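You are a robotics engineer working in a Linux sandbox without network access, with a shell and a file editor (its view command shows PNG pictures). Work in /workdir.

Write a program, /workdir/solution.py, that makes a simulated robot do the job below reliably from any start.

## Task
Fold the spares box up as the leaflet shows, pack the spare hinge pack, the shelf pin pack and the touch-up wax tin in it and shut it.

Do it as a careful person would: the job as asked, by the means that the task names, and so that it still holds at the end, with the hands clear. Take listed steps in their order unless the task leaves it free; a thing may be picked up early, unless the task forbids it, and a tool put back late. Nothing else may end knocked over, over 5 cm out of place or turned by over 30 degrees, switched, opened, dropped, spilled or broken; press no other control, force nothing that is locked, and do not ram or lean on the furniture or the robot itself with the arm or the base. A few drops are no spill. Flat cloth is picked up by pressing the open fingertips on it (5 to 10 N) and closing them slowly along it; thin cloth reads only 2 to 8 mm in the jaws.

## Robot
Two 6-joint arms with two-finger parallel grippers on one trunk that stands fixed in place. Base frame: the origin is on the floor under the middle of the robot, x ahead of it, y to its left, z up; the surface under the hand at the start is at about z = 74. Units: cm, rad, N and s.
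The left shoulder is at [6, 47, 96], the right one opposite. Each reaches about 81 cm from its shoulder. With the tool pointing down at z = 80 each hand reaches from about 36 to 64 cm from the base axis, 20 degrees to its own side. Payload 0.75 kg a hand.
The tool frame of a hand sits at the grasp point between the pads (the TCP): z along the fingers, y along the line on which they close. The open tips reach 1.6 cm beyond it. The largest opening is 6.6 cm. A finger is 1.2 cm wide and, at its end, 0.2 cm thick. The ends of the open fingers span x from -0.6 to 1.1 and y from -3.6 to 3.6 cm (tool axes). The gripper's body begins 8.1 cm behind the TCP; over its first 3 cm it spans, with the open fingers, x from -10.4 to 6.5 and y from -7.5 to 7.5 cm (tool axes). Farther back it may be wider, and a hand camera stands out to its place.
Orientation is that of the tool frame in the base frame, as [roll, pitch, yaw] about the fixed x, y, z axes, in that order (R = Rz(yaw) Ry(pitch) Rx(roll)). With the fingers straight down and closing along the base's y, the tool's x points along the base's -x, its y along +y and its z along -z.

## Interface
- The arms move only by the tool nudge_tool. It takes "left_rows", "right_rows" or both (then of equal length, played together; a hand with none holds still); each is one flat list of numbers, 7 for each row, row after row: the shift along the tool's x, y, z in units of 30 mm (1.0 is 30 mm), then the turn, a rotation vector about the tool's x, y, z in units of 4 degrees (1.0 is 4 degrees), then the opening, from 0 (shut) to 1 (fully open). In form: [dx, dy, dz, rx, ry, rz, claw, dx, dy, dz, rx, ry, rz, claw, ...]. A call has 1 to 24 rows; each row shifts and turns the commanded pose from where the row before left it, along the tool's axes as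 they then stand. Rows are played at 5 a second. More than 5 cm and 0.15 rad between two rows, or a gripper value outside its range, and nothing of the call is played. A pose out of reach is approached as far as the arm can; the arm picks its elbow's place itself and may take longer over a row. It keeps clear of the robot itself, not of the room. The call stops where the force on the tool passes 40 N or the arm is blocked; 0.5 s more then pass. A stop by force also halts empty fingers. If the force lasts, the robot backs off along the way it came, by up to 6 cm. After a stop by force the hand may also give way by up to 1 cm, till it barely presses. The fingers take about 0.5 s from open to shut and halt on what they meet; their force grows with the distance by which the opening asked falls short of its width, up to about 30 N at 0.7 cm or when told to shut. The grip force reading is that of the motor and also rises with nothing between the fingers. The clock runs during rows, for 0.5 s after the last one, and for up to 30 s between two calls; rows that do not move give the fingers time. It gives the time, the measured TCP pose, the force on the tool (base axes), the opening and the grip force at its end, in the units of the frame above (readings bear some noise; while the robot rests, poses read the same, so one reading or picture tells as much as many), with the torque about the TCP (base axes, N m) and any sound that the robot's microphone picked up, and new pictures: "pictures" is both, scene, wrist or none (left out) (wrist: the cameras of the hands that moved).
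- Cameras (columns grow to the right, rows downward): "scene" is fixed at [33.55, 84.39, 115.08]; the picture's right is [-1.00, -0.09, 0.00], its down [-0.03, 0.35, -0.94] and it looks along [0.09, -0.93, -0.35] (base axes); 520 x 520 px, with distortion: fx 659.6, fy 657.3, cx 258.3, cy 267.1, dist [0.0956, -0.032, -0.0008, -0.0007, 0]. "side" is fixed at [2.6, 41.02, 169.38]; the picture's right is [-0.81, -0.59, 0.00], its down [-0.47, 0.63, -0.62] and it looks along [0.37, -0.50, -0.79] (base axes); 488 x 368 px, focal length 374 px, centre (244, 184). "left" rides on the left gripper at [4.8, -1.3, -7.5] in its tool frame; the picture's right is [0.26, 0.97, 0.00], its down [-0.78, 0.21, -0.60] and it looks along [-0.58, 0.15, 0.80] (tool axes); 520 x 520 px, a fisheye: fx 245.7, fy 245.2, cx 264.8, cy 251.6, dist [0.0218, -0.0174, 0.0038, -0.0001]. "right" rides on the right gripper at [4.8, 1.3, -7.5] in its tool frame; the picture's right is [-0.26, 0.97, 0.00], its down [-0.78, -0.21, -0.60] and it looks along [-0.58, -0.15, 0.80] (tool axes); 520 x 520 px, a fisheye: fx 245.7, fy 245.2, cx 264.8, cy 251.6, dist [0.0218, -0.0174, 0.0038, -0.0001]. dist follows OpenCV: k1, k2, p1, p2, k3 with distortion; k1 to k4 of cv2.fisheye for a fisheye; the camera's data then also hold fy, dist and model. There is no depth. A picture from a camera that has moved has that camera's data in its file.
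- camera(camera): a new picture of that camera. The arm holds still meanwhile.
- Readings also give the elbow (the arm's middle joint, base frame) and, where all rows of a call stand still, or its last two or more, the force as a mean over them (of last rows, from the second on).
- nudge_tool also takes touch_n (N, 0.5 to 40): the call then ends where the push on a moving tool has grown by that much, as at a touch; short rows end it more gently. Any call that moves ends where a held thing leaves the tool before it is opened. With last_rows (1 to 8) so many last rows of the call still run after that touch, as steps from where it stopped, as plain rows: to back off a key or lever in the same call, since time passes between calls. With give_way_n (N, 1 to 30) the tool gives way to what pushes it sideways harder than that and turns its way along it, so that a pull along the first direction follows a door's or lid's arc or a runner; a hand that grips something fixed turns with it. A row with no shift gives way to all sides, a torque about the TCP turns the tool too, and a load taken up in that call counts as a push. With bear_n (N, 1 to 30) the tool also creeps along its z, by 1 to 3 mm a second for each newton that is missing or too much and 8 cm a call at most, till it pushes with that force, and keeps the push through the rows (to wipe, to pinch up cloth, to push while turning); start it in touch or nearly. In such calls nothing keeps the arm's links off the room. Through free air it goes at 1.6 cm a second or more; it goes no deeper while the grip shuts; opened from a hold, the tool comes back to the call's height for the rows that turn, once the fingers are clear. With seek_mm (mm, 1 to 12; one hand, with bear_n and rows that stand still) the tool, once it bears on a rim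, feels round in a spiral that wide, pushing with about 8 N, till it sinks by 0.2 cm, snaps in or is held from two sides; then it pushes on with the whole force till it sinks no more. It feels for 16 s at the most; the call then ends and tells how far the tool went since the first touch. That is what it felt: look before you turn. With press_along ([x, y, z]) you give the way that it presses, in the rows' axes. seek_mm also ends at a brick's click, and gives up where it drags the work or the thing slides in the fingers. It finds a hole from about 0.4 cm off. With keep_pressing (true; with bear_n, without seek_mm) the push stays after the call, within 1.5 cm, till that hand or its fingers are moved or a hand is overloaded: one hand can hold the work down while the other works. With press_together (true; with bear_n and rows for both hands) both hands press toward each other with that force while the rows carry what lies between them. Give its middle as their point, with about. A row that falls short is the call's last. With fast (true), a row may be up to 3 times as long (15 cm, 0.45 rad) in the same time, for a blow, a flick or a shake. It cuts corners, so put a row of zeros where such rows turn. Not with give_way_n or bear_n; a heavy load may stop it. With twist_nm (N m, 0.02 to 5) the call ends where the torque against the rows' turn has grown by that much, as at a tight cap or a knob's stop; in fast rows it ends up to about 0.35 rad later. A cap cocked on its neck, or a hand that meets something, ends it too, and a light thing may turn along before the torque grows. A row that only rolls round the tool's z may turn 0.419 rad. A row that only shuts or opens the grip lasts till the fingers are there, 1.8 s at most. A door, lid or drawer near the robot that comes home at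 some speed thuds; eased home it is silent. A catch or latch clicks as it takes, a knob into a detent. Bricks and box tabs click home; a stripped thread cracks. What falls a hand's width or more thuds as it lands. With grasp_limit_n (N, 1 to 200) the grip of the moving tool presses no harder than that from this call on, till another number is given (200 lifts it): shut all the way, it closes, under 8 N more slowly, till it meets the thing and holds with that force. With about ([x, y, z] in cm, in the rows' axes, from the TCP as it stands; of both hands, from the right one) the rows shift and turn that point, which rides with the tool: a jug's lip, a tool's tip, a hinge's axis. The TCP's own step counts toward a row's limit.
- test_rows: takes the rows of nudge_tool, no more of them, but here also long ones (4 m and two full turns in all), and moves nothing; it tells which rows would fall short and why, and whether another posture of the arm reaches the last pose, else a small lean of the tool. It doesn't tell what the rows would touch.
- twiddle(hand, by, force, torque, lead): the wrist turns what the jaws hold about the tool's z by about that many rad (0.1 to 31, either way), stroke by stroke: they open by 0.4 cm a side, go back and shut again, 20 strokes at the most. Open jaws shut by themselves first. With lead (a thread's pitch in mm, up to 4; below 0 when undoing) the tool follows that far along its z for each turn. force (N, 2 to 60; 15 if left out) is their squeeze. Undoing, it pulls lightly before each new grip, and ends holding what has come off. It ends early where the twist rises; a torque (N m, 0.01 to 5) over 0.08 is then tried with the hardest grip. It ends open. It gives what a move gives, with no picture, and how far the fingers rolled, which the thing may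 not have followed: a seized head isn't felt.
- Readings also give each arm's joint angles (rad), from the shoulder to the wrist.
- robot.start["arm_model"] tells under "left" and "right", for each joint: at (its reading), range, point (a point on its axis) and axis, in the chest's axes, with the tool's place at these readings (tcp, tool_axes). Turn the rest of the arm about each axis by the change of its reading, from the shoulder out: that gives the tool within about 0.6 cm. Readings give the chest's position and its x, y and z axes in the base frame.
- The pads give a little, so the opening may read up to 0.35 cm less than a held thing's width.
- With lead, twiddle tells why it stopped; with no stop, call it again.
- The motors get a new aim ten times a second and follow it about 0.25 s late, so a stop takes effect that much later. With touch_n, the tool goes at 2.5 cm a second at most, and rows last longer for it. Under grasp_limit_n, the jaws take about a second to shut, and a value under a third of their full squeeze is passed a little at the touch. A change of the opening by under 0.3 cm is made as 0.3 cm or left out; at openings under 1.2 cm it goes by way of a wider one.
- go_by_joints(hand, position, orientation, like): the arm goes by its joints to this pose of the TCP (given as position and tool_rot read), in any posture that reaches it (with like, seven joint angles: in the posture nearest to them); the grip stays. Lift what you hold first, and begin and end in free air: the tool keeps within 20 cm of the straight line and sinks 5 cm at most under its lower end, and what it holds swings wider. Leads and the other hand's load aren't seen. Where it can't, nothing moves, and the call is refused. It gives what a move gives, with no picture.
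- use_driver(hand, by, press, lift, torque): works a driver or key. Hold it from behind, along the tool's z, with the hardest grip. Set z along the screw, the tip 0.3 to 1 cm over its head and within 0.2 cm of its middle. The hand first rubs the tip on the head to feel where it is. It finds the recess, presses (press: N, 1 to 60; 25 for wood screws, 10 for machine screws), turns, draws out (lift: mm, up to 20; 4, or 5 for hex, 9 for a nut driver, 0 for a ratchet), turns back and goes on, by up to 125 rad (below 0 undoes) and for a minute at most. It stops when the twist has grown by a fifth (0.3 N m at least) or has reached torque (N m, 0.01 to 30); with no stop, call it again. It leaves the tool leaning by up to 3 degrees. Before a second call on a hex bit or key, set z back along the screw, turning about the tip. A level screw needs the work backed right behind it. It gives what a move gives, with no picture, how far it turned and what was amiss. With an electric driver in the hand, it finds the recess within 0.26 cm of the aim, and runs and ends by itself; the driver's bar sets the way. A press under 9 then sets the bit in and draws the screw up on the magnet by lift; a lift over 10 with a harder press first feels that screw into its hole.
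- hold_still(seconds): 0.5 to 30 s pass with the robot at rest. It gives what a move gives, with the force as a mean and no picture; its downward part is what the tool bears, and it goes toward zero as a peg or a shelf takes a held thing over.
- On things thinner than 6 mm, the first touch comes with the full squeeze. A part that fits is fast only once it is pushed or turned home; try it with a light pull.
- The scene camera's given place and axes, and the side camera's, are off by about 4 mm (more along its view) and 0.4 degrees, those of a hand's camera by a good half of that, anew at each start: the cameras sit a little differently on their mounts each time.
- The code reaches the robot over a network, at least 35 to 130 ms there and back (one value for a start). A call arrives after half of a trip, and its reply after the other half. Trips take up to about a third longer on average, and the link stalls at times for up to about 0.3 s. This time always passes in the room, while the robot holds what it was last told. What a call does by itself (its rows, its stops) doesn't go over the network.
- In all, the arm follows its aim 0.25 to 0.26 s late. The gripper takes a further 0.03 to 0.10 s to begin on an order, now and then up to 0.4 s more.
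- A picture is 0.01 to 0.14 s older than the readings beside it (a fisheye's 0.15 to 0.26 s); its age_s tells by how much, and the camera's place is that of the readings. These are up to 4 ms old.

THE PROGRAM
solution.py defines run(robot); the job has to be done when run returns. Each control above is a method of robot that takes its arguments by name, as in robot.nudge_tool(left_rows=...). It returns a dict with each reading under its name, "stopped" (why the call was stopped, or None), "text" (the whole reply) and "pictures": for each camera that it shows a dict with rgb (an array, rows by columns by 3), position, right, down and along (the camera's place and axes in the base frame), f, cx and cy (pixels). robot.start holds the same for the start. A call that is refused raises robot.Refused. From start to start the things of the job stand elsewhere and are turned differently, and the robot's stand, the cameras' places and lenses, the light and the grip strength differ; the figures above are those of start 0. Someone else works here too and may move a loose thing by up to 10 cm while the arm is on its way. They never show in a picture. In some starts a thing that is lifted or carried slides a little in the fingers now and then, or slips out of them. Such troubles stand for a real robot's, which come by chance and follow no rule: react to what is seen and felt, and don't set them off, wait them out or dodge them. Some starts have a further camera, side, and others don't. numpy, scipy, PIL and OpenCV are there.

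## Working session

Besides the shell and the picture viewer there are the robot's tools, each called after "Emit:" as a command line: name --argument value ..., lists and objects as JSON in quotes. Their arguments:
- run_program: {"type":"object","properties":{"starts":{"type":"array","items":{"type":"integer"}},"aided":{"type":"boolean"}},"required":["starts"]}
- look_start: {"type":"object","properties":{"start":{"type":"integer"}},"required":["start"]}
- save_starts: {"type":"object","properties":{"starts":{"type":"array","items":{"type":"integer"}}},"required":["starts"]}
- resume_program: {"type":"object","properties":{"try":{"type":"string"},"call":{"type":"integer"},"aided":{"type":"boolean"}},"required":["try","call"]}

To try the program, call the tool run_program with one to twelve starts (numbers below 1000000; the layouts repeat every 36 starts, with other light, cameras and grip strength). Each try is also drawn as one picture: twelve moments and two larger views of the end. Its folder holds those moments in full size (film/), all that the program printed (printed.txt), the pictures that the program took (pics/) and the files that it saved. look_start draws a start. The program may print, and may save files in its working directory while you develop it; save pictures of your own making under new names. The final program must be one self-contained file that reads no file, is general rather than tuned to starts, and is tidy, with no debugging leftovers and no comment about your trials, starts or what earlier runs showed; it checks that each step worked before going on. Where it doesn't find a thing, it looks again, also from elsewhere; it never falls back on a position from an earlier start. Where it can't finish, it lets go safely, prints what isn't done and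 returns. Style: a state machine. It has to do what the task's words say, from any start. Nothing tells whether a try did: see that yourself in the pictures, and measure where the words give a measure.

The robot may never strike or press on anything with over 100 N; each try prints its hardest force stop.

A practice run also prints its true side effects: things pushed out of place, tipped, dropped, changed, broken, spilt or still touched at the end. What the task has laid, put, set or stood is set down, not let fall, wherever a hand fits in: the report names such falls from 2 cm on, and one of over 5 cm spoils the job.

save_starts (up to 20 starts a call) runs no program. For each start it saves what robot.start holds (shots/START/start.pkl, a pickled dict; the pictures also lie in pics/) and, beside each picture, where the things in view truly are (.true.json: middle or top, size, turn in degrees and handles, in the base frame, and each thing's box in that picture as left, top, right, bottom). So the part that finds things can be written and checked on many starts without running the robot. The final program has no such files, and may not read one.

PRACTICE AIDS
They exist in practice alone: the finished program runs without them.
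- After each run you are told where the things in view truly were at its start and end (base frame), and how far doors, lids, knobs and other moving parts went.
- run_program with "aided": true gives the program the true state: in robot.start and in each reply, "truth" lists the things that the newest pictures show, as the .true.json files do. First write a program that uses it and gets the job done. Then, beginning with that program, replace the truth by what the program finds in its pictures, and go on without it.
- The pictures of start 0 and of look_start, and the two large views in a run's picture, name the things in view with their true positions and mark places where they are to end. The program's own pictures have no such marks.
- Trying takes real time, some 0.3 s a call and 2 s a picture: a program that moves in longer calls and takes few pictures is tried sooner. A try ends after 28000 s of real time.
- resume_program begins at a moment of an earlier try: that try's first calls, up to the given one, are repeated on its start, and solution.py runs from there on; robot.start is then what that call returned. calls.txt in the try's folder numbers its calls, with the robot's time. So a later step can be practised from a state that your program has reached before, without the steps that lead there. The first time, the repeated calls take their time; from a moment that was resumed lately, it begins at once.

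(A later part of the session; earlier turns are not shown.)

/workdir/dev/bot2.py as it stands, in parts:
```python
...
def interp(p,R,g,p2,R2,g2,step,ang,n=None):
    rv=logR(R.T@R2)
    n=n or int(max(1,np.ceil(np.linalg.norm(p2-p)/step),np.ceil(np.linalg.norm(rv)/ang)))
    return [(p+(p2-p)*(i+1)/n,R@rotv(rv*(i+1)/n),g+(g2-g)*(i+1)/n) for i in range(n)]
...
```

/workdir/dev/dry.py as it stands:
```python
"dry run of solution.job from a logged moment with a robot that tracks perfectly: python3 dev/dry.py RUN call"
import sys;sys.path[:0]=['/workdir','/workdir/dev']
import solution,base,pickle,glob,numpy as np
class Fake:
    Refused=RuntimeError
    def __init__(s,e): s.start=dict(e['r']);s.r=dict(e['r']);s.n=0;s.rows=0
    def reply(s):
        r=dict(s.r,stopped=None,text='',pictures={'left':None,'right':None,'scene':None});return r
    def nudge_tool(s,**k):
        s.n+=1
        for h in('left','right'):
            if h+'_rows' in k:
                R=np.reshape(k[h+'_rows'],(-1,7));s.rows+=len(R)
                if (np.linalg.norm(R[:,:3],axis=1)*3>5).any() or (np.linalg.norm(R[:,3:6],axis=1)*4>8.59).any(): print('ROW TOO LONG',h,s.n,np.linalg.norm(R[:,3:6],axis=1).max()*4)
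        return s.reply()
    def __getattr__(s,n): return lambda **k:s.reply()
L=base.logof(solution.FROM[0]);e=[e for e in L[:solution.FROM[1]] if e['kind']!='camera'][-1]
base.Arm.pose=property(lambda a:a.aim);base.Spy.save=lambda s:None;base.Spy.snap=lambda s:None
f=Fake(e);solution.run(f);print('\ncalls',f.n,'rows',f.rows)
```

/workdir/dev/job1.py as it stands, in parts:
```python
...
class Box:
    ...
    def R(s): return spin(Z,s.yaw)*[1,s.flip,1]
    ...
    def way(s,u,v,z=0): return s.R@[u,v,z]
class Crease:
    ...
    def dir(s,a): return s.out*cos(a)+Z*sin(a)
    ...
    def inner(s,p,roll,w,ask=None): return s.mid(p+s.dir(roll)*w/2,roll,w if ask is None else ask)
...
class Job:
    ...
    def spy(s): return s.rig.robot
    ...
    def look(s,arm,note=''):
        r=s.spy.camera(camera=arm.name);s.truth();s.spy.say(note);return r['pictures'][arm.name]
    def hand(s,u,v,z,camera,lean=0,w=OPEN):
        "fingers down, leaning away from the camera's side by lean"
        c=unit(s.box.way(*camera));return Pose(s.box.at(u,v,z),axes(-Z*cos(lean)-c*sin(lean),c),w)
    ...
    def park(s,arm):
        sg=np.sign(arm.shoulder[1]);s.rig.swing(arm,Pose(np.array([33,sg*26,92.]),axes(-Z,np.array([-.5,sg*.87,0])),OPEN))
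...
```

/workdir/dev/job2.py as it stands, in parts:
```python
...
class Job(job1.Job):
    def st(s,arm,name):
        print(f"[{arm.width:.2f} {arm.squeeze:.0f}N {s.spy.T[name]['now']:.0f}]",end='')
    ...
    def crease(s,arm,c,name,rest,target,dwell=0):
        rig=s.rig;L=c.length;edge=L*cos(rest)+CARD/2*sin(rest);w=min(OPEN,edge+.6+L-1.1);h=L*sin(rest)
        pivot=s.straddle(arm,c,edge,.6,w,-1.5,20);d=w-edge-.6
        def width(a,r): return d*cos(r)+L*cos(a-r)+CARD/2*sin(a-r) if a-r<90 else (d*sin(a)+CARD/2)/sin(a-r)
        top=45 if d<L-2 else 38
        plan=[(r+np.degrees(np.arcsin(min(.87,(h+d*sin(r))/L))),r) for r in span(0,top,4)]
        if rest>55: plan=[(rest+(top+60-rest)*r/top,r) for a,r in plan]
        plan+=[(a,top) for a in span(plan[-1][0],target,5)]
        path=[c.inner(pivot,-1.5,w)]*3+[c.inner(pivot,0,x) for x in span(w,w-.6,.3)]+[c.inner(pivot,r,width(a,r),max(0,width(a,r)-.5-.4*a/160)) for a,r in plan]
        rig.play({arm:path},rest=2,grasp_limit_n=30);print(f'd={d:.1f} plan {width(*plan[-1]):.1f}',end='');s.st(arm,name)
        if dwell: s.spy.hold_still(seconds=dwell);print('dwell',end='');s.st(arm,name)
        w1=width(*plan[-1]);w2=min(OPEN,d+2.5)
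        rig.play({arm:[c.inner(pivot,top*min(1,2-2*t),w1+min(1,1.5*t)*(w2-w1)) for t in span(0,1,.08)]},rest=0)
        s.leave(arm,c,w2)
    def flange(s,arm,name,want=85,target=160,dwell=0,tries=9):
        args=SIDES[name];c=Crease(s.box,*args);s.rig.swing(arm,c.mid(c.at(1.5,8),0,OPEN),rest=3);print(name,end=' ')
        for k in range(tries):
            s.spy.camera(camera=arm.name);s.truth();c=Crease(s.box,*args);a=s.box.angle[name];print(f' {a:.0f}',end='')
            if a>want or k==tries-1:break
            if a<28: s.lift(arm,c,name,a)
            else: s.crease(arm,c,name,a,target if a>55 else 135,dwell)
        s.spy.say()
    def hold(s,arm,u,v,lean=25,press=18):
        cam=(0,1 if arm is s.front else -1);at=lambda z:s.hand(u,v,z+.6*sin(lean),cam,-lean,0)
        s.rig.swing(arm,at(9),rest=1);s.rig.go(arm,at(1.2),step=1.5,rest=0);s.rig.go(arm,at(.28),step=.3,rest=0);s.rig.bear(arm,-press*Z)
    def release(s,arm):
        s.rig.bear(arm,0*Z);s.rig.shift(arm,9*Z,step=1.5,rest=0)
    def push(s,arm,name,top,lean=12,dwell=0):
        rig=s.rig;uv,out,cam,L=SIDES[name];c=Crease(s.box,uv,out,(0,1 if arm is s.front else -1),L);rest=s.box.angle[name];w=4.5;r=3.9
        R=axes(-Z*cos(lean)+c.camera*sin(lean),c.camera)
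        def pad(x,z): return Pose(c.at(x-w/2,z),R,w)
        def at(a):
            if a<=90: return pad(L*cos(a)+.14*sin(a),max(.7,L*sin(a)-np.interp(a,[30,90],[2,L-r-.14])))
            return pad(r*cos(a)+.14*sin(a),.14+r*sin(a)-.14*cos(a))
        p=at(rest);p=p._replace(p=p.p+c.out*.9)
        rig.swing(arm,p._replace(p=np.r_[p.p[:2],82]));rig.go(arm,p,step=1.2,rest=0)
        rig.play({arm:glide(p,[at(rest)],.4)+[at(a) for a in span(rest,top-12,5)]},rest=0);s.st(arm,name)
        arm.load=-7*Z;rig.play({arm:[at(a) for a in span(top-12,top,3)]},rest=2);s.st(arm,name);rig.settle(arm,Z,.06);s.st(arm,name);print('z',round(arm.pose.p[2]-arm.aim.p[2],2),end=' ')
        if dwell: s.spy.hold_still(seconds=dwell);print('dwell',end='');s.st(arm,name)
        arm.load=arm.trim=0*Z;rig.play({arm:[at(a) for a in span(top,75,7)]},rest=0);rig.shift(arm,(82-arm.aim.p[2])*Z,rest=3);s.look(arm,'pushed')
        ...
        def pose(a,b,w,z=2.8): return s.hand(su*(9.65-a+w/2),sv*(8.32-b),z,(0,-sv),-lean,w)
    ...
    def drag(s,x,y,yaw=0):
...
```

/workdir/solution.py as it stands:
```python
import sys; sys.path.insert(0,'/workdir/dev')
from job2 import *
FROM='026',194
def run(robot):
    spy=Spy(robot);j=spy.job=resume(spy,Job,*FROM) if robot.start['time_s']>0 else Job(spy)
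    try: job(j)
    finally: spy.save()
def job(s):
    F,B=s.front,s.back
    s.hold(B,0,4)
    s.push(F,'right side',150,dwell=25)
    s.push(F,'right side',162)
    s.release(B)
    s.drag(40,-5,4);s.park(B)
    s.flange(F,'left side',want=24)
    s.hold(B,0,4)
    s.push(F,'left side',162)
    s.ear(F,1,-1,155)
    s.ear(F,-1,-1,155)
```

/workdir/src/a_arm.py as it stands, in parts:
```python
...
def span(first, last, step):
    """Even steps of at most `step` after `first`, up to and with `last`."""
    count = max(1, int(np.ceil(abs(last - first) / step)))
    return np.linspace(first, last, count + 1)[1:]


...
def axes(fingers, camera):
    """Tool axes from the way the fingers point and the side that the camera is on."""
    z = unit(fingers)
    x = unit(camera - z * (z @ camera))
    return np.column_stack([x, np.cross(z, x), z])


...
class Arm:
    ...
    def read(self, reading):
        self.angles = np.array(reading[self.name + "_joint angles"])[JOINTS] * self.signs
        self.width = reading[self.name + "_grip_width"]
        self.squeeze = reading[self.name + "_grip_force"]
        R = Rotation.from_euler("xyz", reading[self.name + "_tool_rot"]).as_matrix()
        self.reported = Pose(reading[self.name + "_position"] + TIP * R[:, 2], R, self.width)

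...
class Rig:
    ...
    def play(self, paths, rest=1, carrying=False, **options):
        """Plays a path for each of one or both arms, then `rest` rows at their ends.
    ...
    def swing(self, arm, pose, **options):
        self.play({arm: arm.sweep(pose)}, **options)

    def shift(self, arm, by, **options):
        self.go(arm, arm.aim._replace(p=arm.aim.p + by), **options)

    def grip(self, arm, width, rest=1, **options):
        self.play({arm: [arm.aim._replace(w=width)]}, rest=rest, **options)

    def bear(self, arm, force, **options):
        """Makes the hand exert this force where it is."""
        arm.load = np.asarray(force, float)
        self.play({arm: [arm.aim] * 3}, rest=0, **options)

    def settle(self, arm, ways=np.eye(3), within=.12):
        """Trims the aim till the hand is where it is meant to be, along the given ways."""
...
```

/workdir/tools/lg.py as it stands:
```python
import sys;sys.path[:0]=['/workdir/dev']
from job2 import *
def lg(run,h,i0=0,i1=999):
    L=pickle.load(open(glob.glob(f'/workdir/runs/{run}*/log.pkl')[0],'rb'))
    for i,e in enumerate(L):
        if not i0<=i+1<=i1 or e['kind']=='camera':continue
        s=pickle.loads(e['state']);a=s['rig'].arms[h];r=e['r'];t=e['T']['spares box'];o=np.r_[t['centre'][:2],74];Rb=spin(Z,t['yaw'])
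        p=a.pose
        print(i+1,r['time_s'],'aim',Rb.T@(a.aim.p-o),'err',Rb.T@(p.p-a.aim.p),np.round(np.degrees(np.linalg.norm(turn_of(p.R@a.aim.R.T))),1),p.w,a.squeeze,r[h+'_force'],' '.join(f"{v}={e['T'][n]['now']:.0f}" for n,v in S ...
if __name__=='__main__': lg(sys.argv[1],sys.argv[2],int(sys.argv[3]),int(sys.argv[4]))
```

View /workdir/runs/027_start35/film.png

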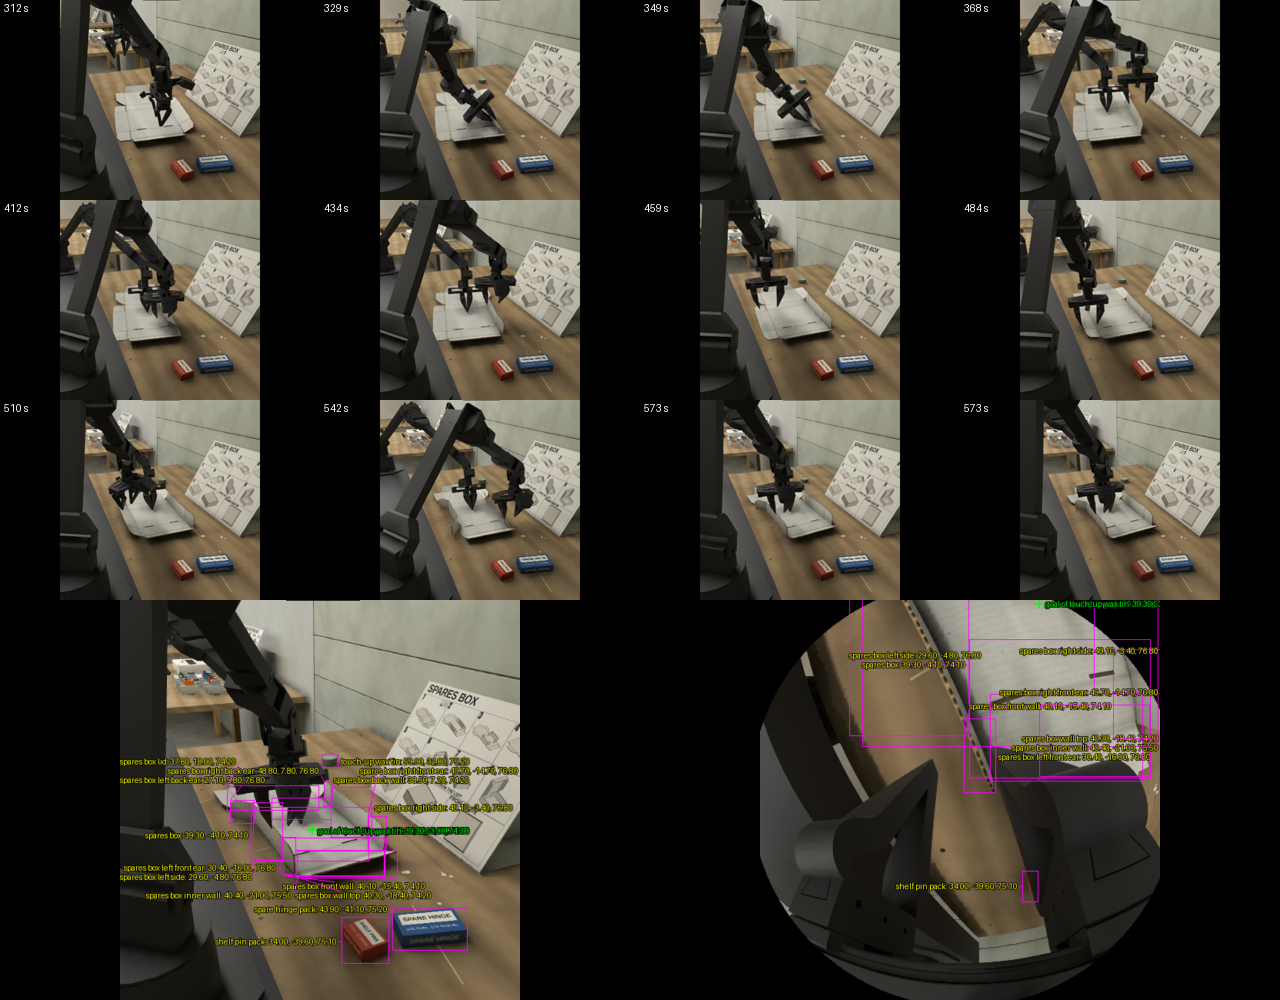

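```bash
cd /workdir; python3 tools/lg.py 027 right 198 290 | cut -c1-170 | sed 's/in=.*//' | awk 'NR<12 || NR>50'
```

```text
198 368.3 aim [10.5  -3.95  8.  ] err [0.15 0.18 0.15] 0.4 6.51 0.2 [2.8, 2.2, -3.2] rs=79 
199 369.5 aim [10.5  -3.95  8.  ] err [0.15 0.18 0.15] 0.4 6.51 0.1 [2.5, 3.2, -3.6] rs=79 
200 375.0 aim [ 9.7  -3.97  8.  ] err [-0.04 -0.04 -0.33] 0.3 5.02 0.1 [12.6, 10.6, -3.7] rs=79 
201 377.3 aim [ 9.49 -3.97  8.  ] err [-0.01  0.03 -0.37] 0.4 4.4 0.1 [8.3, 7.4, -3.5] rs=79 
202 378.8 aim [ 9.49 -3.97  3.81] err [ 0.01 -0.07 -0.32] 0.5 4.4 0.1 [1.2, 1.4, 3.6] rs=79 
203 382.4 aim [ 4.61 -3.99  2.85] err [ 0.79 -0.21  0.23] 0.9 4.43 0.5 [6.5, 4.2, 1.0] rs=125 
204 384.3 aim [ 4.1  -3.99  2.21] err [ 0.9  -0.15  0.22] 0.9 4.46 0.9 [2.0, -2.6, 13.0] rs=138 rfe=-7 rbe=-7 
205 385.3 aim [ 4.1  -3.99  2.21] err [ 0.91 -0.15  0.12] 0.9 4.46 0.7 [3.0, -0.3, 13.5] rs=140 rfe=-10 rbe=-10 
206 386.4 aim [ 4.1  -3.99  2.21] err [ 0.83 -0.09  0.03] 0.9 4.46 1.1 [2.2, -0.9, 13.4] rs=141 rfe=-13 rbe=-13 
207 412.0 aim [ 4.1  -3.99  2.21] err [ 0.83 -0.09  0.03] 0.9 4.46 1.1 [2.5, -1.8, 13.1] rs=143 rfe=-20 rbe=-20 
208 414.8 aim [ 8.93 -3.97  3.68] err [ 0.01  0.07 -0.17] 0.3 4.4 0.1 [-10.1, -8.1, 3.4] rs=85 rfe=-8 rbe=-8 
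255 503.7 aim [-10.68  -4.13   8.  ] err [-0.02  0.14 -0.09] 0.2 6.59 0.1 [3.4, 6.6, -2.7] ls=30 rs=86 rfe=-11 rbe=-11 
256 505.0 aim [-10.68  -4.03   8.  ] err [-0.04  0.11 -0.12] 0.2 6.59 0.0 [4.4, 6.4, -3.2] ls=30 rs=86 rfe=-11 rbe=-11 
257 510.5 aim [-12.51  -3.92   8.  ] err [-0.12  0.09 -0.18] 0.4 5.08 0.1 [6.8, 11.4, -4.0] ls=30 rs=86 rfe=-11 rbe=-11 
258 512.7 aim [-13.    -3.89   8.  ] err [-0.03  0.13 -0.23] 0.3 4.48 0.1 [6.1, 10.2, -4.5] ls=30 rs=86 rfe=-11 rbe=-11 
259 514.9 aim [-13.    -3.89   0.7 ] err [-0.12  0.   -0.08] 0.4 4.46 0.0 [0.3, -0.7, 9.0] ls=16 rs=86 rfe=-11 rbe=-11 
260 520.3 aim [-4.97 -3.9   3.18] err [-1.2   0.83 -0.19] 1.6 4.56 1.9 [-9.9, -7.2, 6.3] ls=114 rs=86 rfe=-11 rbe=-11 
261 521.8 aim [-4.1  -3.9   2.21] err [-1.    0.91  0.21] 1.8 4.59 2.9 [-11.3, -10.2, 10.8] ls=136 rs=86 lfe=-2 rfe=-11 lbe=-2 rbe=-11 
262 523.6 aim [-3.74 -3.9   1.48] err [-1.01  0.85  0.43] 1.6 4.59 2.6 [-10.9, -10.3, 20.1] ls=146 rs=86 lfe=-26 rfe=-11 lbe=-26 rbe=-11 
263 524.7 aim [-3.74 -4.    1.48] err [-0.81  0.92  0.36] 1.7 4.62 4.0 [-6.9, -5.3, 23.9] ls=150 rs=86 lfe=-38 rfe=-11 lbe=-38 rbe=-11 
264 525.8 aim [-3.74 -4.    1.48] err [-0.6   0.87 -0.14] 1.5 4.56 1.8 [-8.4, -7.0, 21.3] ls=160 rs=86 lfe=-73 rfe=-11 lbe=-73 rbe=-11 
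265 526.8 aim [-3.74 -4.    1.48] err [-0.64  0.91 -0.13] 1.2 4.59 1.9 [-2.6, 0.9, 7.9] ls=159 rs=86 lfe=-74 rfe=-11 lbe=-74 rbe=-11 
266 530.1 aim [-8.92 -3.89  3.68] err [ 0.04  0.05 -0.34] 0.5 4.48 0.0 [6.9, 9.7, -5.5] ls=88 rs=86 lfe=-37 rfe=-11 lbe=-37 rbe=-11 
267 531.7 aim [-8.92 -3.89  8.  ] err [ 0.02  0.14 -0.24] 0.2 4.48 0.0 [0.9, 0.8, -6.7] ls=88 rs=86 lfe=-37 rfe=-11 lbe=-37 rbe=-11 
269 534.8 aim [ 14.1 -10.6   8. ] err [ 0.02  0.19 -0.18] 0.3 1.38 0.1 [-15.6, -9.2, 0.2] ls=88 rs=86 lfe=-37 rfe=-11 lbe=-37 rbe=-11 
270 536.4 aim [ 14.1 -10.6   2.8] err [-0.05  0.15 -0.18] 0.5 1.38 0.1 [2.7, 1.0, 3.9] ls=88 rs=86 lfe=-37 rfe=-11 lbe=-37 rbe=-11 
271 542.4 aim [ 8.44 -8.74  2.8 ] err [ 2.16 -2.04  0.05] 2.2 4.21 0.1 [-5.5, -11.3, 4.3] ls=88 rs=114 lfe=-37 rfe=12 lbe=-37 rbe=-11 fw=-4 top=2 
272 545.1 aim [ 8.46 -3.11  2.8 ] err [ 1.23 -0.78  0.06] 1.0 4.24 0.1 [-9.9, -11.4, 4.1] ls=88 rs=135 lfe=-37 rfe=-2 lbe=-37 rbe=-11 top=2 
273 546.5 aim [ 8.39 -3.11  2.8 ] err [ 0.79 -0.57 -0.09] 0.8 2.89 0.1 [4.9, 2.2, 0.9] ls=88 rs=134 lfe=-37 rfe=-2 lbe=-37 rbe=-11 top=2 
274 549.4 aim [  9.55 -11.02   2.8 ] err [0.1  0.42 0.07] 0.4 2.94 0.0 [13.5, 10.7, -3.0] ls=88 rs=125 lfe=-37 lbe=-37 rbe=-11 top=2 
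275 551.2 aim [  9.73 -10.76   8.  ] err [ 0.33 -0.03 -0.29] 0.5 3.0 0.1 [4.9, 3.3, -6.0] ls=88 rs=87 lfe=-37 rfe=2 lbe=-37 rbe=-11 top=2 
277 554.6 aim [-14.87  -8.92   8.  ] err [-0.1   0.1  -0.24] 0.6 1.38 0.0 [4.9, 9.6, -4.8] ls=88 rs=87 lfe=-37 rfe=2 lbe=-37 rbe=-11 top=2 
278 556.3 aim [-14.87  -8.92   2.8 ] err [-0.15 -0.02 -0.13] 0.7 1.38 0.1 [-0.1, 2.3, 5.2] ls=88 rs=87 lfe=-37 rfe=2 lbe=-37 rbe=-11 top=2 
279 561.8 aim [ -9.66 -10.41   2.8 ] err [-0.71 -0.52 -0.57] 1.9 3.65 0.0 [-13.0, -15.1, 8.2] ls=122 rs=87 lfe=13 rfe=2 lbe=-37 rbe=-11 fw=-7 top=4 
280 563.7 aim [-9.96 -9.85  2.8 ] err [-0.35 -1.15 -0.57] 2.8 4.13 0.1 [-14.6, -22.7, 12.8] ls=122 rs=87 lfe=12 rfe=2 lbe=-37 rbe=-11 fw=-6 top=4 
281 566.4 aim [-11.55  -9.16   2.8 ] err [ 1.07 -1.95 -0.59] 5.5 4.13 0.0 [-15.1, -30.5, 16.6] ls=120 rs=87 lfe=11 rfe=2 lbe=-37 rbe=-11 fw=-5 top=4 
282 567.8 aim [-11.29  -9.55   2.8 ] err [ 1.43 -1.63 -0.57] 4.0 2.81 0.0 [-10.2, -24.7, 11.6] ls=116 rs=87 lfe=11 rfe=2 lbe=-37 rbe=-11 fw=-4 top=3 
283 570.7 aim [-10.32 -11.36   2.8 ] err [-0.36  0.42 -0.51] 2.1 3.21 1.5 [9.0, 15.7, -13.5] ls=114 rs=86 lfe=3 rfe=2 lbe=-37 rbe=-11 fw=-2 top=3 
284 572.5 aim [-10.65 -10.02   8.  ] err [ 0.1   0.11 -0.07] 0.6 2.92 0.1 [-0.4, 0.3, -6.4] ls=89 rs=87 rfe=2 lbe=-36 rbe=-10 top=3 
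```

```bash
cd /workdir; python3 tools/lg.py 027 left 222 232 | cut -c1-100;python3 tools/lg.py 027 right 226 230 | cut -c1-100
python3 - <<'E'
s=open('dev/job2.py').read()
s=s.replace("rest=s.box.angle[name];w=4.5;r=3.9","rest=s.box.angle[name];w=6.5;r=3.9")
s=s.replace("""arm.load=-7*Z;rig.play({arm:[at(a) for a in span(top-12,top,3)]},rest=2);s.st(arm,name);rig.settle(arm,Z,.06);s.st(arm,name)""","""arm.load=6*c.dir(top+90);rig.play({arm:[at(a) for a in span(top-12,top,3)]},rest=2);s.st(arm,name);rig.settle(arm,c.dir(top+90),.1);s.st(arm,name)""")
s=s.replace("""        if dwell: s.spy.hold_still(seconds=dwell);print('dwell',end='');s.st(arm,name)
        arm.load=arm.trim""","""        for k in range(dwell): s.spy.hold_still(seconds=30)
        s.st(arm,name)
        arm.load=arm.trim""")
s=s.replace("    def release(s","""    def clamp(s,arm,su,v,lean=25,press=16,roll=0):
        sv=1 if arm is s.front else -1;R=axes(-Z*cos(lean)+s.box.way(0,sv)*sin(lean),s.box.way(0,sv))
        at=lambda z,w:Pose(s.box.at(su*9.65,v,z+.6*sin(lean)),R,w)
        s.rig.swing(arm,at(8,4),rest=1);s.rig.go(arm,at(1.2,4),step=1.5,rest=0);s.rig.go(arm,at(.8,4),at(.8,0),rest=1,grasp_limit_n=200);s.rig.go(arm,at(.28,0),step=.3,rest=0);s.rig.bear(arm,-press*Z)
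    def unclamp(s,arm):
        s.rig.bear(arm,0*Z);s.rig.grip(arm,3);s.rig.shift(arm,9*Z,step=1.5,rest=0)
    def ear2(s,arm,su,sv,top,lean=12,dwell=0):
        rig=s.rig;name=f"{'left' if su<0 else 'right'} {'front' if sv<0 else 'back'} ear";rest=s.box.angle[name]
        def at(t):
            k=1.15*abs(cos(t))+1.2*abs(sin(t))+.14;a=3.8*sin(t)-k*cos(t);b=-3.8*cos(t)-k*sin(t)
            return s.hand(su*(9.65-a),sv*(8.32-b),3.3,(0,-sv),-lean,0)
        t0=rest-20;p=at(t0);rig.swing(arm,p._replace(p=np.r_[p.p[:2],82]),rest=0);rig.go(arm,p,step=1.2,rest=0)
        for t in(50,100,top-10,top):
            arm.load=3*s.box.way(-su*cos(t-15),-sv*sin(t-15));rig.play({arm:[at(t) for t in span(t0,t,6)]},rest=1);s.st(arm,name);t0=t;print(np.round(s.box.R.T@(arm.pose.p-arm.aim.p),1)[:2],end='')
        for k in range(dwell): s.spy.hold_still(seconds=30)
        arm.load=0*Z;rig.play({arm:[at(t) for t in span(top,65,8)]},rest=0);rig.shift(arm,(82-arm.aim.p[2])*Z,rest=3);s.look(arm,'ear')
    def release(s""")
open('dev/job2.py','w').write(s)
s=open('solution.py').read()
s=s[:s.index('def job')]+'''def job(s):
    F,B=s.front,s.back
    s.hold(B,0,4)
    s.push(F,'right side',135)
    s.push(F,'right side',135,dwell=1)
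    s.push(F,'right side',135,dwell=4)
    s.release(B);s.rig.shift(F,-12*Y)
    s.clamp(B,1,6);s.spy.say('clamped')
    s.ear2(F,1,-1,140)
    s.ear2(F,1,-1,158)
    s.ear2(F,1,-1,158,dwell=2)
'''
open('solution.py','w').write(s)
E
python3 dev/dry.py | tail -2
```

```text
222 436.1 aim [0.06 4.12 9.53] err [-0.07  0.04 -0.27] 0.3 0.0 13.2 [-0.7, -0.3, -6.1] rs=87 rfe=-12
223 441.8 aim [ 0.08 15.74  8.41] err [ 0.04  0.02 -0.12] 0.4 0.0 13.8 [9.6, -9.1, -5.4] rs=87 rfe=-
224 444.8 aim [ 0.08 20.    8.  ] err [-0.12  0.15 -0.17] 0.4 0.0 14.8 [11.0, -8.2, -4.2] rs=87 rfe=
226 446.3 aim [ 0.1 20.   1.2] err [-0.01  0.24 -0.16] 0.4 0.0 14.1 [2.0, -1.2, 4.1] rs=87 rfe=-12 r
227 447.7 aim [ 0.1 20.   0.3] err [-0.04  0.2   0.23] 0.0 0.0 14.6 [-1.7, 2.8, 20.5] rs=87 rfe=-12 
228 450.6 aim [-1.25 19.31  0.3 ] err [0.5  0.77 0.2 ] 0.6 0.0 14.1 [11.4, -5.0, 1.1] rs=86 rfe=-12 
229 454.1 aim [-1.35 19.4   8.  ] err [-0.02 -0.03 -0.1 ] 0.1 0.0 14.7 [-0.2, 0.0, -7.0] rs=86 rfe=-
231 456.5 aim [-7.71 30.04 18.  ] err [ 0.11 -0.13  0.23] 0.6 6.59 0.1 [8.8, -7.0, -2.4] rs=86 rfe=-
232 458.9 aim [-7.71 30.04 18.  ] err [ 0.06 -0.09  0.17] 0.5 6.59 0.0 [9.2, -5.3, -1.5] rs=86 rfe=-
226 446.3 aim [-0.02 -4.    1.2 ] err [ 0.11  0.   -0.24] 0.3 0.0 19.2 [2.1, 1.6, 3.5] rs=87 rfe=-12
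227 447.7 aim [-0.02 -4.    0.3 ] err [ 0.04 -0.15  0.17] 0.3 0.0 18.5 [-1.0, -2.2, 21.7] rs=87 rfe=
228 450.6 aim [ 2.09 -4.45  0.3 ] err [-0.95  0.85  0.1 ] 1.2 0.0 18.4 [-12.8, -8.6, 12.8] rs=86 rfe
229 454.1 aim [ 1.99 -4.36  8.  ] err [ 0.16 -0.01 -0.3 ] 0.2 0.0 18.6 [1.0, 1.2, -6.5] rs=86 rfe=-1

calls 56 rows 385
```

Emit:
resume_program --try "026_start35" --call 194 --aided true

```text
start 35: the program ran to its end; ended at 691 s after 76 calls; force stops 0; side effects: spares box right side is still touched; picture: runs/028_start35/film.png
truly, at the start (base frame, cm): spares box middle [37.0, -6.8, 74.1], turned -10.0 degrees; spare hinge pack middle [43.9, -41.1, 75.2], turned -14.0 degrees; spares box inside top [37.1, -6.7, 74.3], turned -10.0 degrees; shelf pin pack middle [34.0, -39.6, 75.1], turned -86.0 degrees; touch-up wax tin middle [58.3, 32.4, 75.2], turned 144.0 degrees; spares box back wall middle [39.1, 4.3, 74.1], turned to -0.0 degrees (shut 90.0, open 0.0); spares box left back ear middle [27.0, 6.5, 74.1], turned to 0.0 degrees (shut 90.0, open 0.0); spares box left side middle [24.9, -4.6, 74.1], turned to 0.0 degrees (shut 90.0, open 0.0); spares box lid middle [41.0, 14.9, 74.1], turned to 0.0 degrees (shut 90.0, open 0.0); spares box left lid wing middle [30.0, 17.3, 74.1], turned to 0.0 degrees (shut 90.0, open 0.0); spares box right back ear middle [51.2, 2.0, 74.1], turned to 0.0 degrees (shut 90.0, open 0.0); spares box right side middle [49.1, -9.0, 74.1], turned to 0.0 degrees (shut 90.0, open 0.0); spares box right lid wing middle [52.2, 13.2, 74.1], turned to 0.0 degrees (shut 90.0, open 0.0); spares box front wall middle [35.0, -18.0, 74.1], turned to -0.0 degrees (shut 90.0, open 0.0); spares box left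 front ear middle [22.9, -15.7, 74.1], turned to -0.0 degrees (shut 90.0, open 0.0); spares box inner wall middle [33.9, -23.8, 74.1], turned to -0.0 degrees (shut 90.0, open 0.0)
truly, at the end (base frame, cm): spares box middle [36.2, -5.7, 74.1], turned -12.0 degrees; spare hinge pack middle [43.9, -41.1, 75.2], turned -14.0 degrees; spares box inside top [36.2, -5.5, 74.3], turned -12.0 degrees; shelf pin pack middle [34.0, -39.6, 75.1], turned -86.0 degrees; touch-up wax tin middle [58.3, 32.4, 75.2], turned 144.0 degrees; spares box right back ear middle [48.0, 3.3, 76.8], turned to -1.2 degrees (shut 90.0, open 0.0); spares box right side middle [45.6, -7.7, 76.8], turned to 90.4 degrees (shut 90.0, open 0.0); spares box right front ear middle [41.1, -14.9, 76.8], turned to 95.6 degrees (shut 90.0, open 0.0); spares box back wall middle [38.6, 5.4, 74.1], turned to 0.2 degrees (shut 90.0, open 0.0); spares box inner wall middle [32.7, -22.2, 75.4], turned to 27.3 degrees (shut 90.0, open 0.0); spares box front wall middle [33.8, -16.8, 74.2], turned to -0.0 degrees (shut 90.0, open 0.0); spares box wall top middle [33.2, -19.7, 74.2], turned to 1.5 degrees (shut 90.0, open 0.0); spares box right lid wing middle [51.8, 14.0, 74.7], turned to 16.5 degrees (shut 90.0, open 0.0); spares box lid middle [40.8, 16.0, 74.2], turned to -0.1 degrees (shut 90.0, open 0.0); spares box left front ear middle [21.8, -14.1, 74.2], turned to 0.1 degrees (shut 90.0, open 0.0); spares box left back ear middle [26.5, 7.9, 74.2], turned to 0.4 degrees (shut 90.0, open 0.0)
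truly, parts that move: spares box back wall turns from 90 (shut) to 0 (open) degrees: -0 at the start, -0 to 0.3 on the way, 0.2 at the end; spares box left back ear turns from 90 (shut) to 0 (open) degrees: 0 at the start, 0 to 0.4 on the way, 0.4 at the end; spares box left side turns from 90 (shut) to 0 (open) degrees: 0 at the start, 0 to 0.2 on the way, 0.1 at the end; spares box lid turns from 90 (shut) to 0 (open) degrees: 0 at the start, -0.1 to 0 on the way, -0.1 at the end; spares box left lid wing turns from 90 (shut) to 0 (open) degrees: 0 at the start, 0 to 13.2 on the way, 13.2 at the end; spares box right back ear turns from 90 (shut) to 0 (open) degrees: 0 at the start, -1.5 to 0 on the way, -1.2 at the end; spares box right side turns from 90 (shut) to 0 (open) degrees: 0 at the start, 0 to 135.1 on the way, 90.4 at the end; spares box right lid wing turns from 90 (shut) to 0 (open) degrees: 0 at the start, 0 to 16.5 on the way, 16.5 at the end
[6.53 0N 109][6.56 1N 127][6.56 1N 134]z -0.18 [6.56 1N 134]#210 pushed rs=79 in=28 flap=25? lw=13? rw=16? | 36.2 -5.5 -12 
[6.53 1N 111][6.56 2N 131][6.59 2N 134]z -0.24 [6.59 2N 135]#219 pushed rs=79 in=28 flap=25? lw=13? rw=16? | 36.2 -5.5 -12 
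[6.53 1N 108][6.56 1N 129][6.56 1N 135]z -0.21 [6.56 1N 135]#233 pushed rs=79 in=28 flap=25? lw=13? rw=16? | 36.1 -5.5 -12 
#241 clamped rs=90 in=27 flap=25? lw=13? rw=16 | 36.2 -5.7 -12 
[0.00 18N 36][ 0.2 -0. ][0.00 19N 92][ 0.2 -0. ][0.00 18N 122][ 0.4 -0.2][0.00 19N 136][ 0.5 -0. ]#250 ear rs=90 rfe=69 in=27 flap=25? lw=13? rw=16 | 36.2 -5.7 -12 
[0.00 19N 69][-0.1 -0.1][0.00 18N 90][0.1 0.1][0.00 18N 145][ 0.5 -0. ][0.00 19N 157][0.3 0.1]#259 ear rs=90 rfe=82 in=27 flap=25? lw=13? rw=16 | 36.2 -5.7 -12 
[0.00 18N 82][-0.3  0.3][0.00 18N 92][0.2 0.2][0.00 18N 145][0.5 0.1][0.00 18N 158][0.4 0.2]#270 ear rs=90 rfe=96 in=27 flap=25? lw=13? rw=16 | 36.2 -5.7 -12
```

```bash
cd /workdir; python3 tools/lg.py 028 right 262 270 | cut -c1-130
```

```text
262 618.2 aim [  7.87 -12.16   3.3 ] err [-0.28  0.26 -0.29] 0.6 0.0 18.3 [-6.9, -4.2, 2.1] rs=90 rfe=82 in=27 flap=25 lw=13 rw=16
263 620.9 aim [ 5.63 -9.17  3.3 ] err [ 0.17  0.2  -0.21] 0.4 0.0 17.8 [-8.6, -6.9, 2.2] rs=90 rfe=92 in=27 flap=25 lw=13 rw=16 
264 623.4 aim [ 6.14 -6.04  3.3 ] err [ 0.49  0.09 -0.03] 0.4 0.0 18.3 [-9.2, -7.6, 2.1] rs=90 rfe=145 in=27 flap=25 lw=13 rw=16 
265 624.6 aim [ 6.68 -5.43  3.3 ] err [ 0.41  0.2  -0.07] 0.6 0.0 18.4 [-10.0, -8.6, 2.7] rs=90 rfe=158 in=27 flap=25 lw=13 rw=16 
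266 655.2 aim [ 6.68 -5.43  3.3 ] err [ 0.41  0.2  -0.07] 0.6 0.0 18.4 [-2.4, -2.5, 1.6] rs=90 rfe=159 in=27 flap=25 lw=13 rw=16 
267 685.9 aim [ 6.68 -5.43  3.3 ] err [ 0.41  0.2  -0.07] 0.6 0.0 18.4 [-0.1, -1.0, 2.2] rs=90 rfe=159 in=27 flap=25 lw=13 rw=16 
268 689.0 aim [  6.91 -11.49   3.3 ] err [ 0.17  0.23 -0.16] 0.2 0.0 18.3 [8.6, 6.6, -5.8] rs=90 rfe=96 in=27 flap=25 lw=13 rw=16 
269 690.6 aim [  6.91 -11.49   8.  ] err [ 0.25 -0.04 -0.1 ] 0.2 0.0 18.4 [0.1, 1.3, -7.1] rs=90 rfe=96 in=27 flap=25 lw=13 rw=16 
```

```bash
cd /workdir; python3 - <<'E'
s=open('dev/job2.py').read()
s=s.replace("""        for k in range(dwell): s.spy.hold_still(seconds=30)
        s.st(arm,name)""","""        if dwell: s.spy.hold_still(seconds=dwell)
        s.st(arm,name)""")
s=s.replace("        for k in range(dwell): s.spy.hold_still(seconds=30)\n","        if dwell: s.spy.hold_still(seconds=dwell)\n")
s=s.replace("""        for t in(50,100,top-10,top):""","""        for t in(max(100,t0+10),top):""").replace(""";print(np.round(s.box.R.T@(arm.pose.p-arm.aim.p),1)[:2],end='')""","")
s=s.replace("""rig.play({arm:[at(a) for a in span(top-12,top,3)]},rest=2);s.st(arm,name);rig.settle(arm,c.dir(top+90),.1);s.st(arm,name);print('z',round(arm.pose.p[2]-arm.aim.p[2],2),end=' ')""","""rig.play({arm:[at(a) for a in span(top-12,top,3)]},rest=2);rig.settle(arm,c.dir(top+90),.1);s.st(arm,name)""")
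s=s.replace("[at(a) for a in span(rest,top-12,5)]},rest=0);s.st(arm,name)","[at(a) for a in span(rest,top-12,5)]},rest=0)")
s=s.replace("    def release(s","""    def wall(s,arm):
        rig=s.rig;c=Crease(s.box,(0,-8.65),(0,-1),(-1,0),0);A=s.box.angle;f=A['inner wall']+A['wall top'];ex=6+4.95*cos(f)
        def show(): print(' '.join(f"{s.spy.T[n]['now']:.0f}" for n in('front wall','wall top','inner wall')),f'{arm.width:.1f} {arm.squeeze:.0f}N',np.round(s.box.R.T@(arm.pose.p-arm.aim.p),1)[1:],end=' | ')
        p=c.inner(c.at(ex+1.3,.5),-32,0);rig.swing(arm,p._replace(p=p.p+6*Z),rest=0);rig.go(arm,p,step=1.2,rest=0);rig.go(arm,c.inner(c.at(ex-.6,.5),-32,0),step=.5,rest=0)
        def raise_(a): r=np.interp(a,[3,107],[ex-.6,8.1]);return c.inner(c.at(r*cos(a),r*sin(a)),np.interp(a,[3,107],[-32,-28]),np.interp(a,[70,107],[0,3.6]))
        def over(psi):
            tau=min(90,(psi-90)*.6-10);r=np.interp(psi,[135,270],[2.9,3.6]);x=-.67*sin(tau)+r*cos(psi)+.14*sin(psi);z=5.47+.67*cos(tau)+r*sin(psi)-.14*cos(psi)
            roll=np.interp(psi,[135,180,250],[-28,-22,0]);w=(np.interp(psi,[135,170,200],[.9,.5,.14])-x)/cos(roll)
            return c.inner(c.at(x,z),roll,w,w-np.interp(psi,[190,230,270],[0,.4,.6]))
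        for a0,a1 in((3,50),(50,107)): rig.play({arm:[raise_(a) for a in span(a0,a1,4)]},rest=0,grasp_limit_n=200);show()
        for a0,a1,load in((135,170,4),(170,205,7),(205,240,5),(240,270,0)):
            arm.load=-load*Z;rig.play({arm:[over(a) for a in span(a0,a1,5)]},rest=0);show()
        rig.heard='';rig.grip(arm,0,rest=3);show();print([l for l in rig.heard.split('\\n') if 'click' in l])
        rig.grip(arm,3,rest=2);show();rig.go(arm,arm.aim._replace(p=arm.aim.p+7*Z),step=1,rest=3);s.look(arm,'wall')
    def release(s""")
open('dev/job2.py','w').write(s)
s=open('solution.py').read()
s=s[:s.index('def job')]+'''def job(s):
    F,B=s.front,s.back
    s.hold(B,0,4)
    s.push(F,'right side',152,dwell=20)
    s.release(B)
    s.drag(41,-5.5,6);s.park(B)
    s.flange(F,'left side',want=24)
    s.hold(B,0,4)
    s.push(F,'left side',152,dwell=20)
    s.release(B)
    for pusher,holder,sv in((F,B,-1),(B,F,1)):
        for su in(1,-1):
            s.park(pusher);s.clamp(holder,su,-6*sv);s.ear2(pusher,su,sv,146,dwell=15);s.unclamp(holder)
    s.park(F);s.hold(B,0,3.5,lean=35);s.look(F)
    s.wall(F)
'''
open('solution.py','w').write(s)
E
python3 dev/dry.py | tail -3
```

```text
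[6.51 0N 0][6.51 0N 0]#308 pushed rs=79? in=28? flap=25? lw=13? rw=16? | 36.3 -5.5 -12 
[6.51 0N -0][6.51 0N -0]#326 ear rs=79? in=28? flap=25? lw=13? rw=16? | 36.3 -5.5 -12 
[6.51 0N 0][6.51 0N 0]#345 ear rs=79? in=28? flap=25? lw=13? rw=16? | 36.3 -5.5 -12 Traceback (most recent call last):
  File "/workdir/dev/dry.py", line 19, in <module>
    f=Fake(e);solution.run(f);print('\ncalls',f.n,'rows',f.rows)
              ~~~~~~~~~~~~^^^
  File "/workdir/solution.py", line 6, in run
    try: job(j)
         ~~~^^^
  File "/workdir/solution.py", line 20, in job
    s.park(pusher);s.clamp(holder,su,-6*sv);s.ear2(pusher,su,sv,146,dwell=15);s.unclamp(holder)
                                            ~~~~~~^^^^^^^^^^^^^^^^^^^^^^^^^^^
  File "/workdir/dev/job2.py", line 64, in ear2
    t0=rest-20;p=at(t0);rig.swing(arm,p._replace(p=np.r_[p.p[:2],82]),rest=0);rig.go(arm,p,step=1.2,rest=0)
                        ~~~~~~~~~^^^^^^^^^^^^^^^^^^^^^^^^^^^^^^^^^^^^^^^^^^^^
  File "/workdir/src/a_arm.py", line 275, in swing
    self.play({arm: arm.sweep(pose)}, **options)
                    ~~~~~~~~~^^^^^^
  File "/workdir/src/a_arm.py", line 201, in sweep
    first, last = self.inverse(self.aim), self.solve(pose)
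                                          ~~~~~~~~~~^^^^^^
  File "/workdir/src/a_arm.py", line 159, in solve
    raise Fault(f"the {self.name} hand can't reach {np.round(pose.p, 1)}")
base.Fault: the left hand can't reach [50.9  3.  82. ]
```

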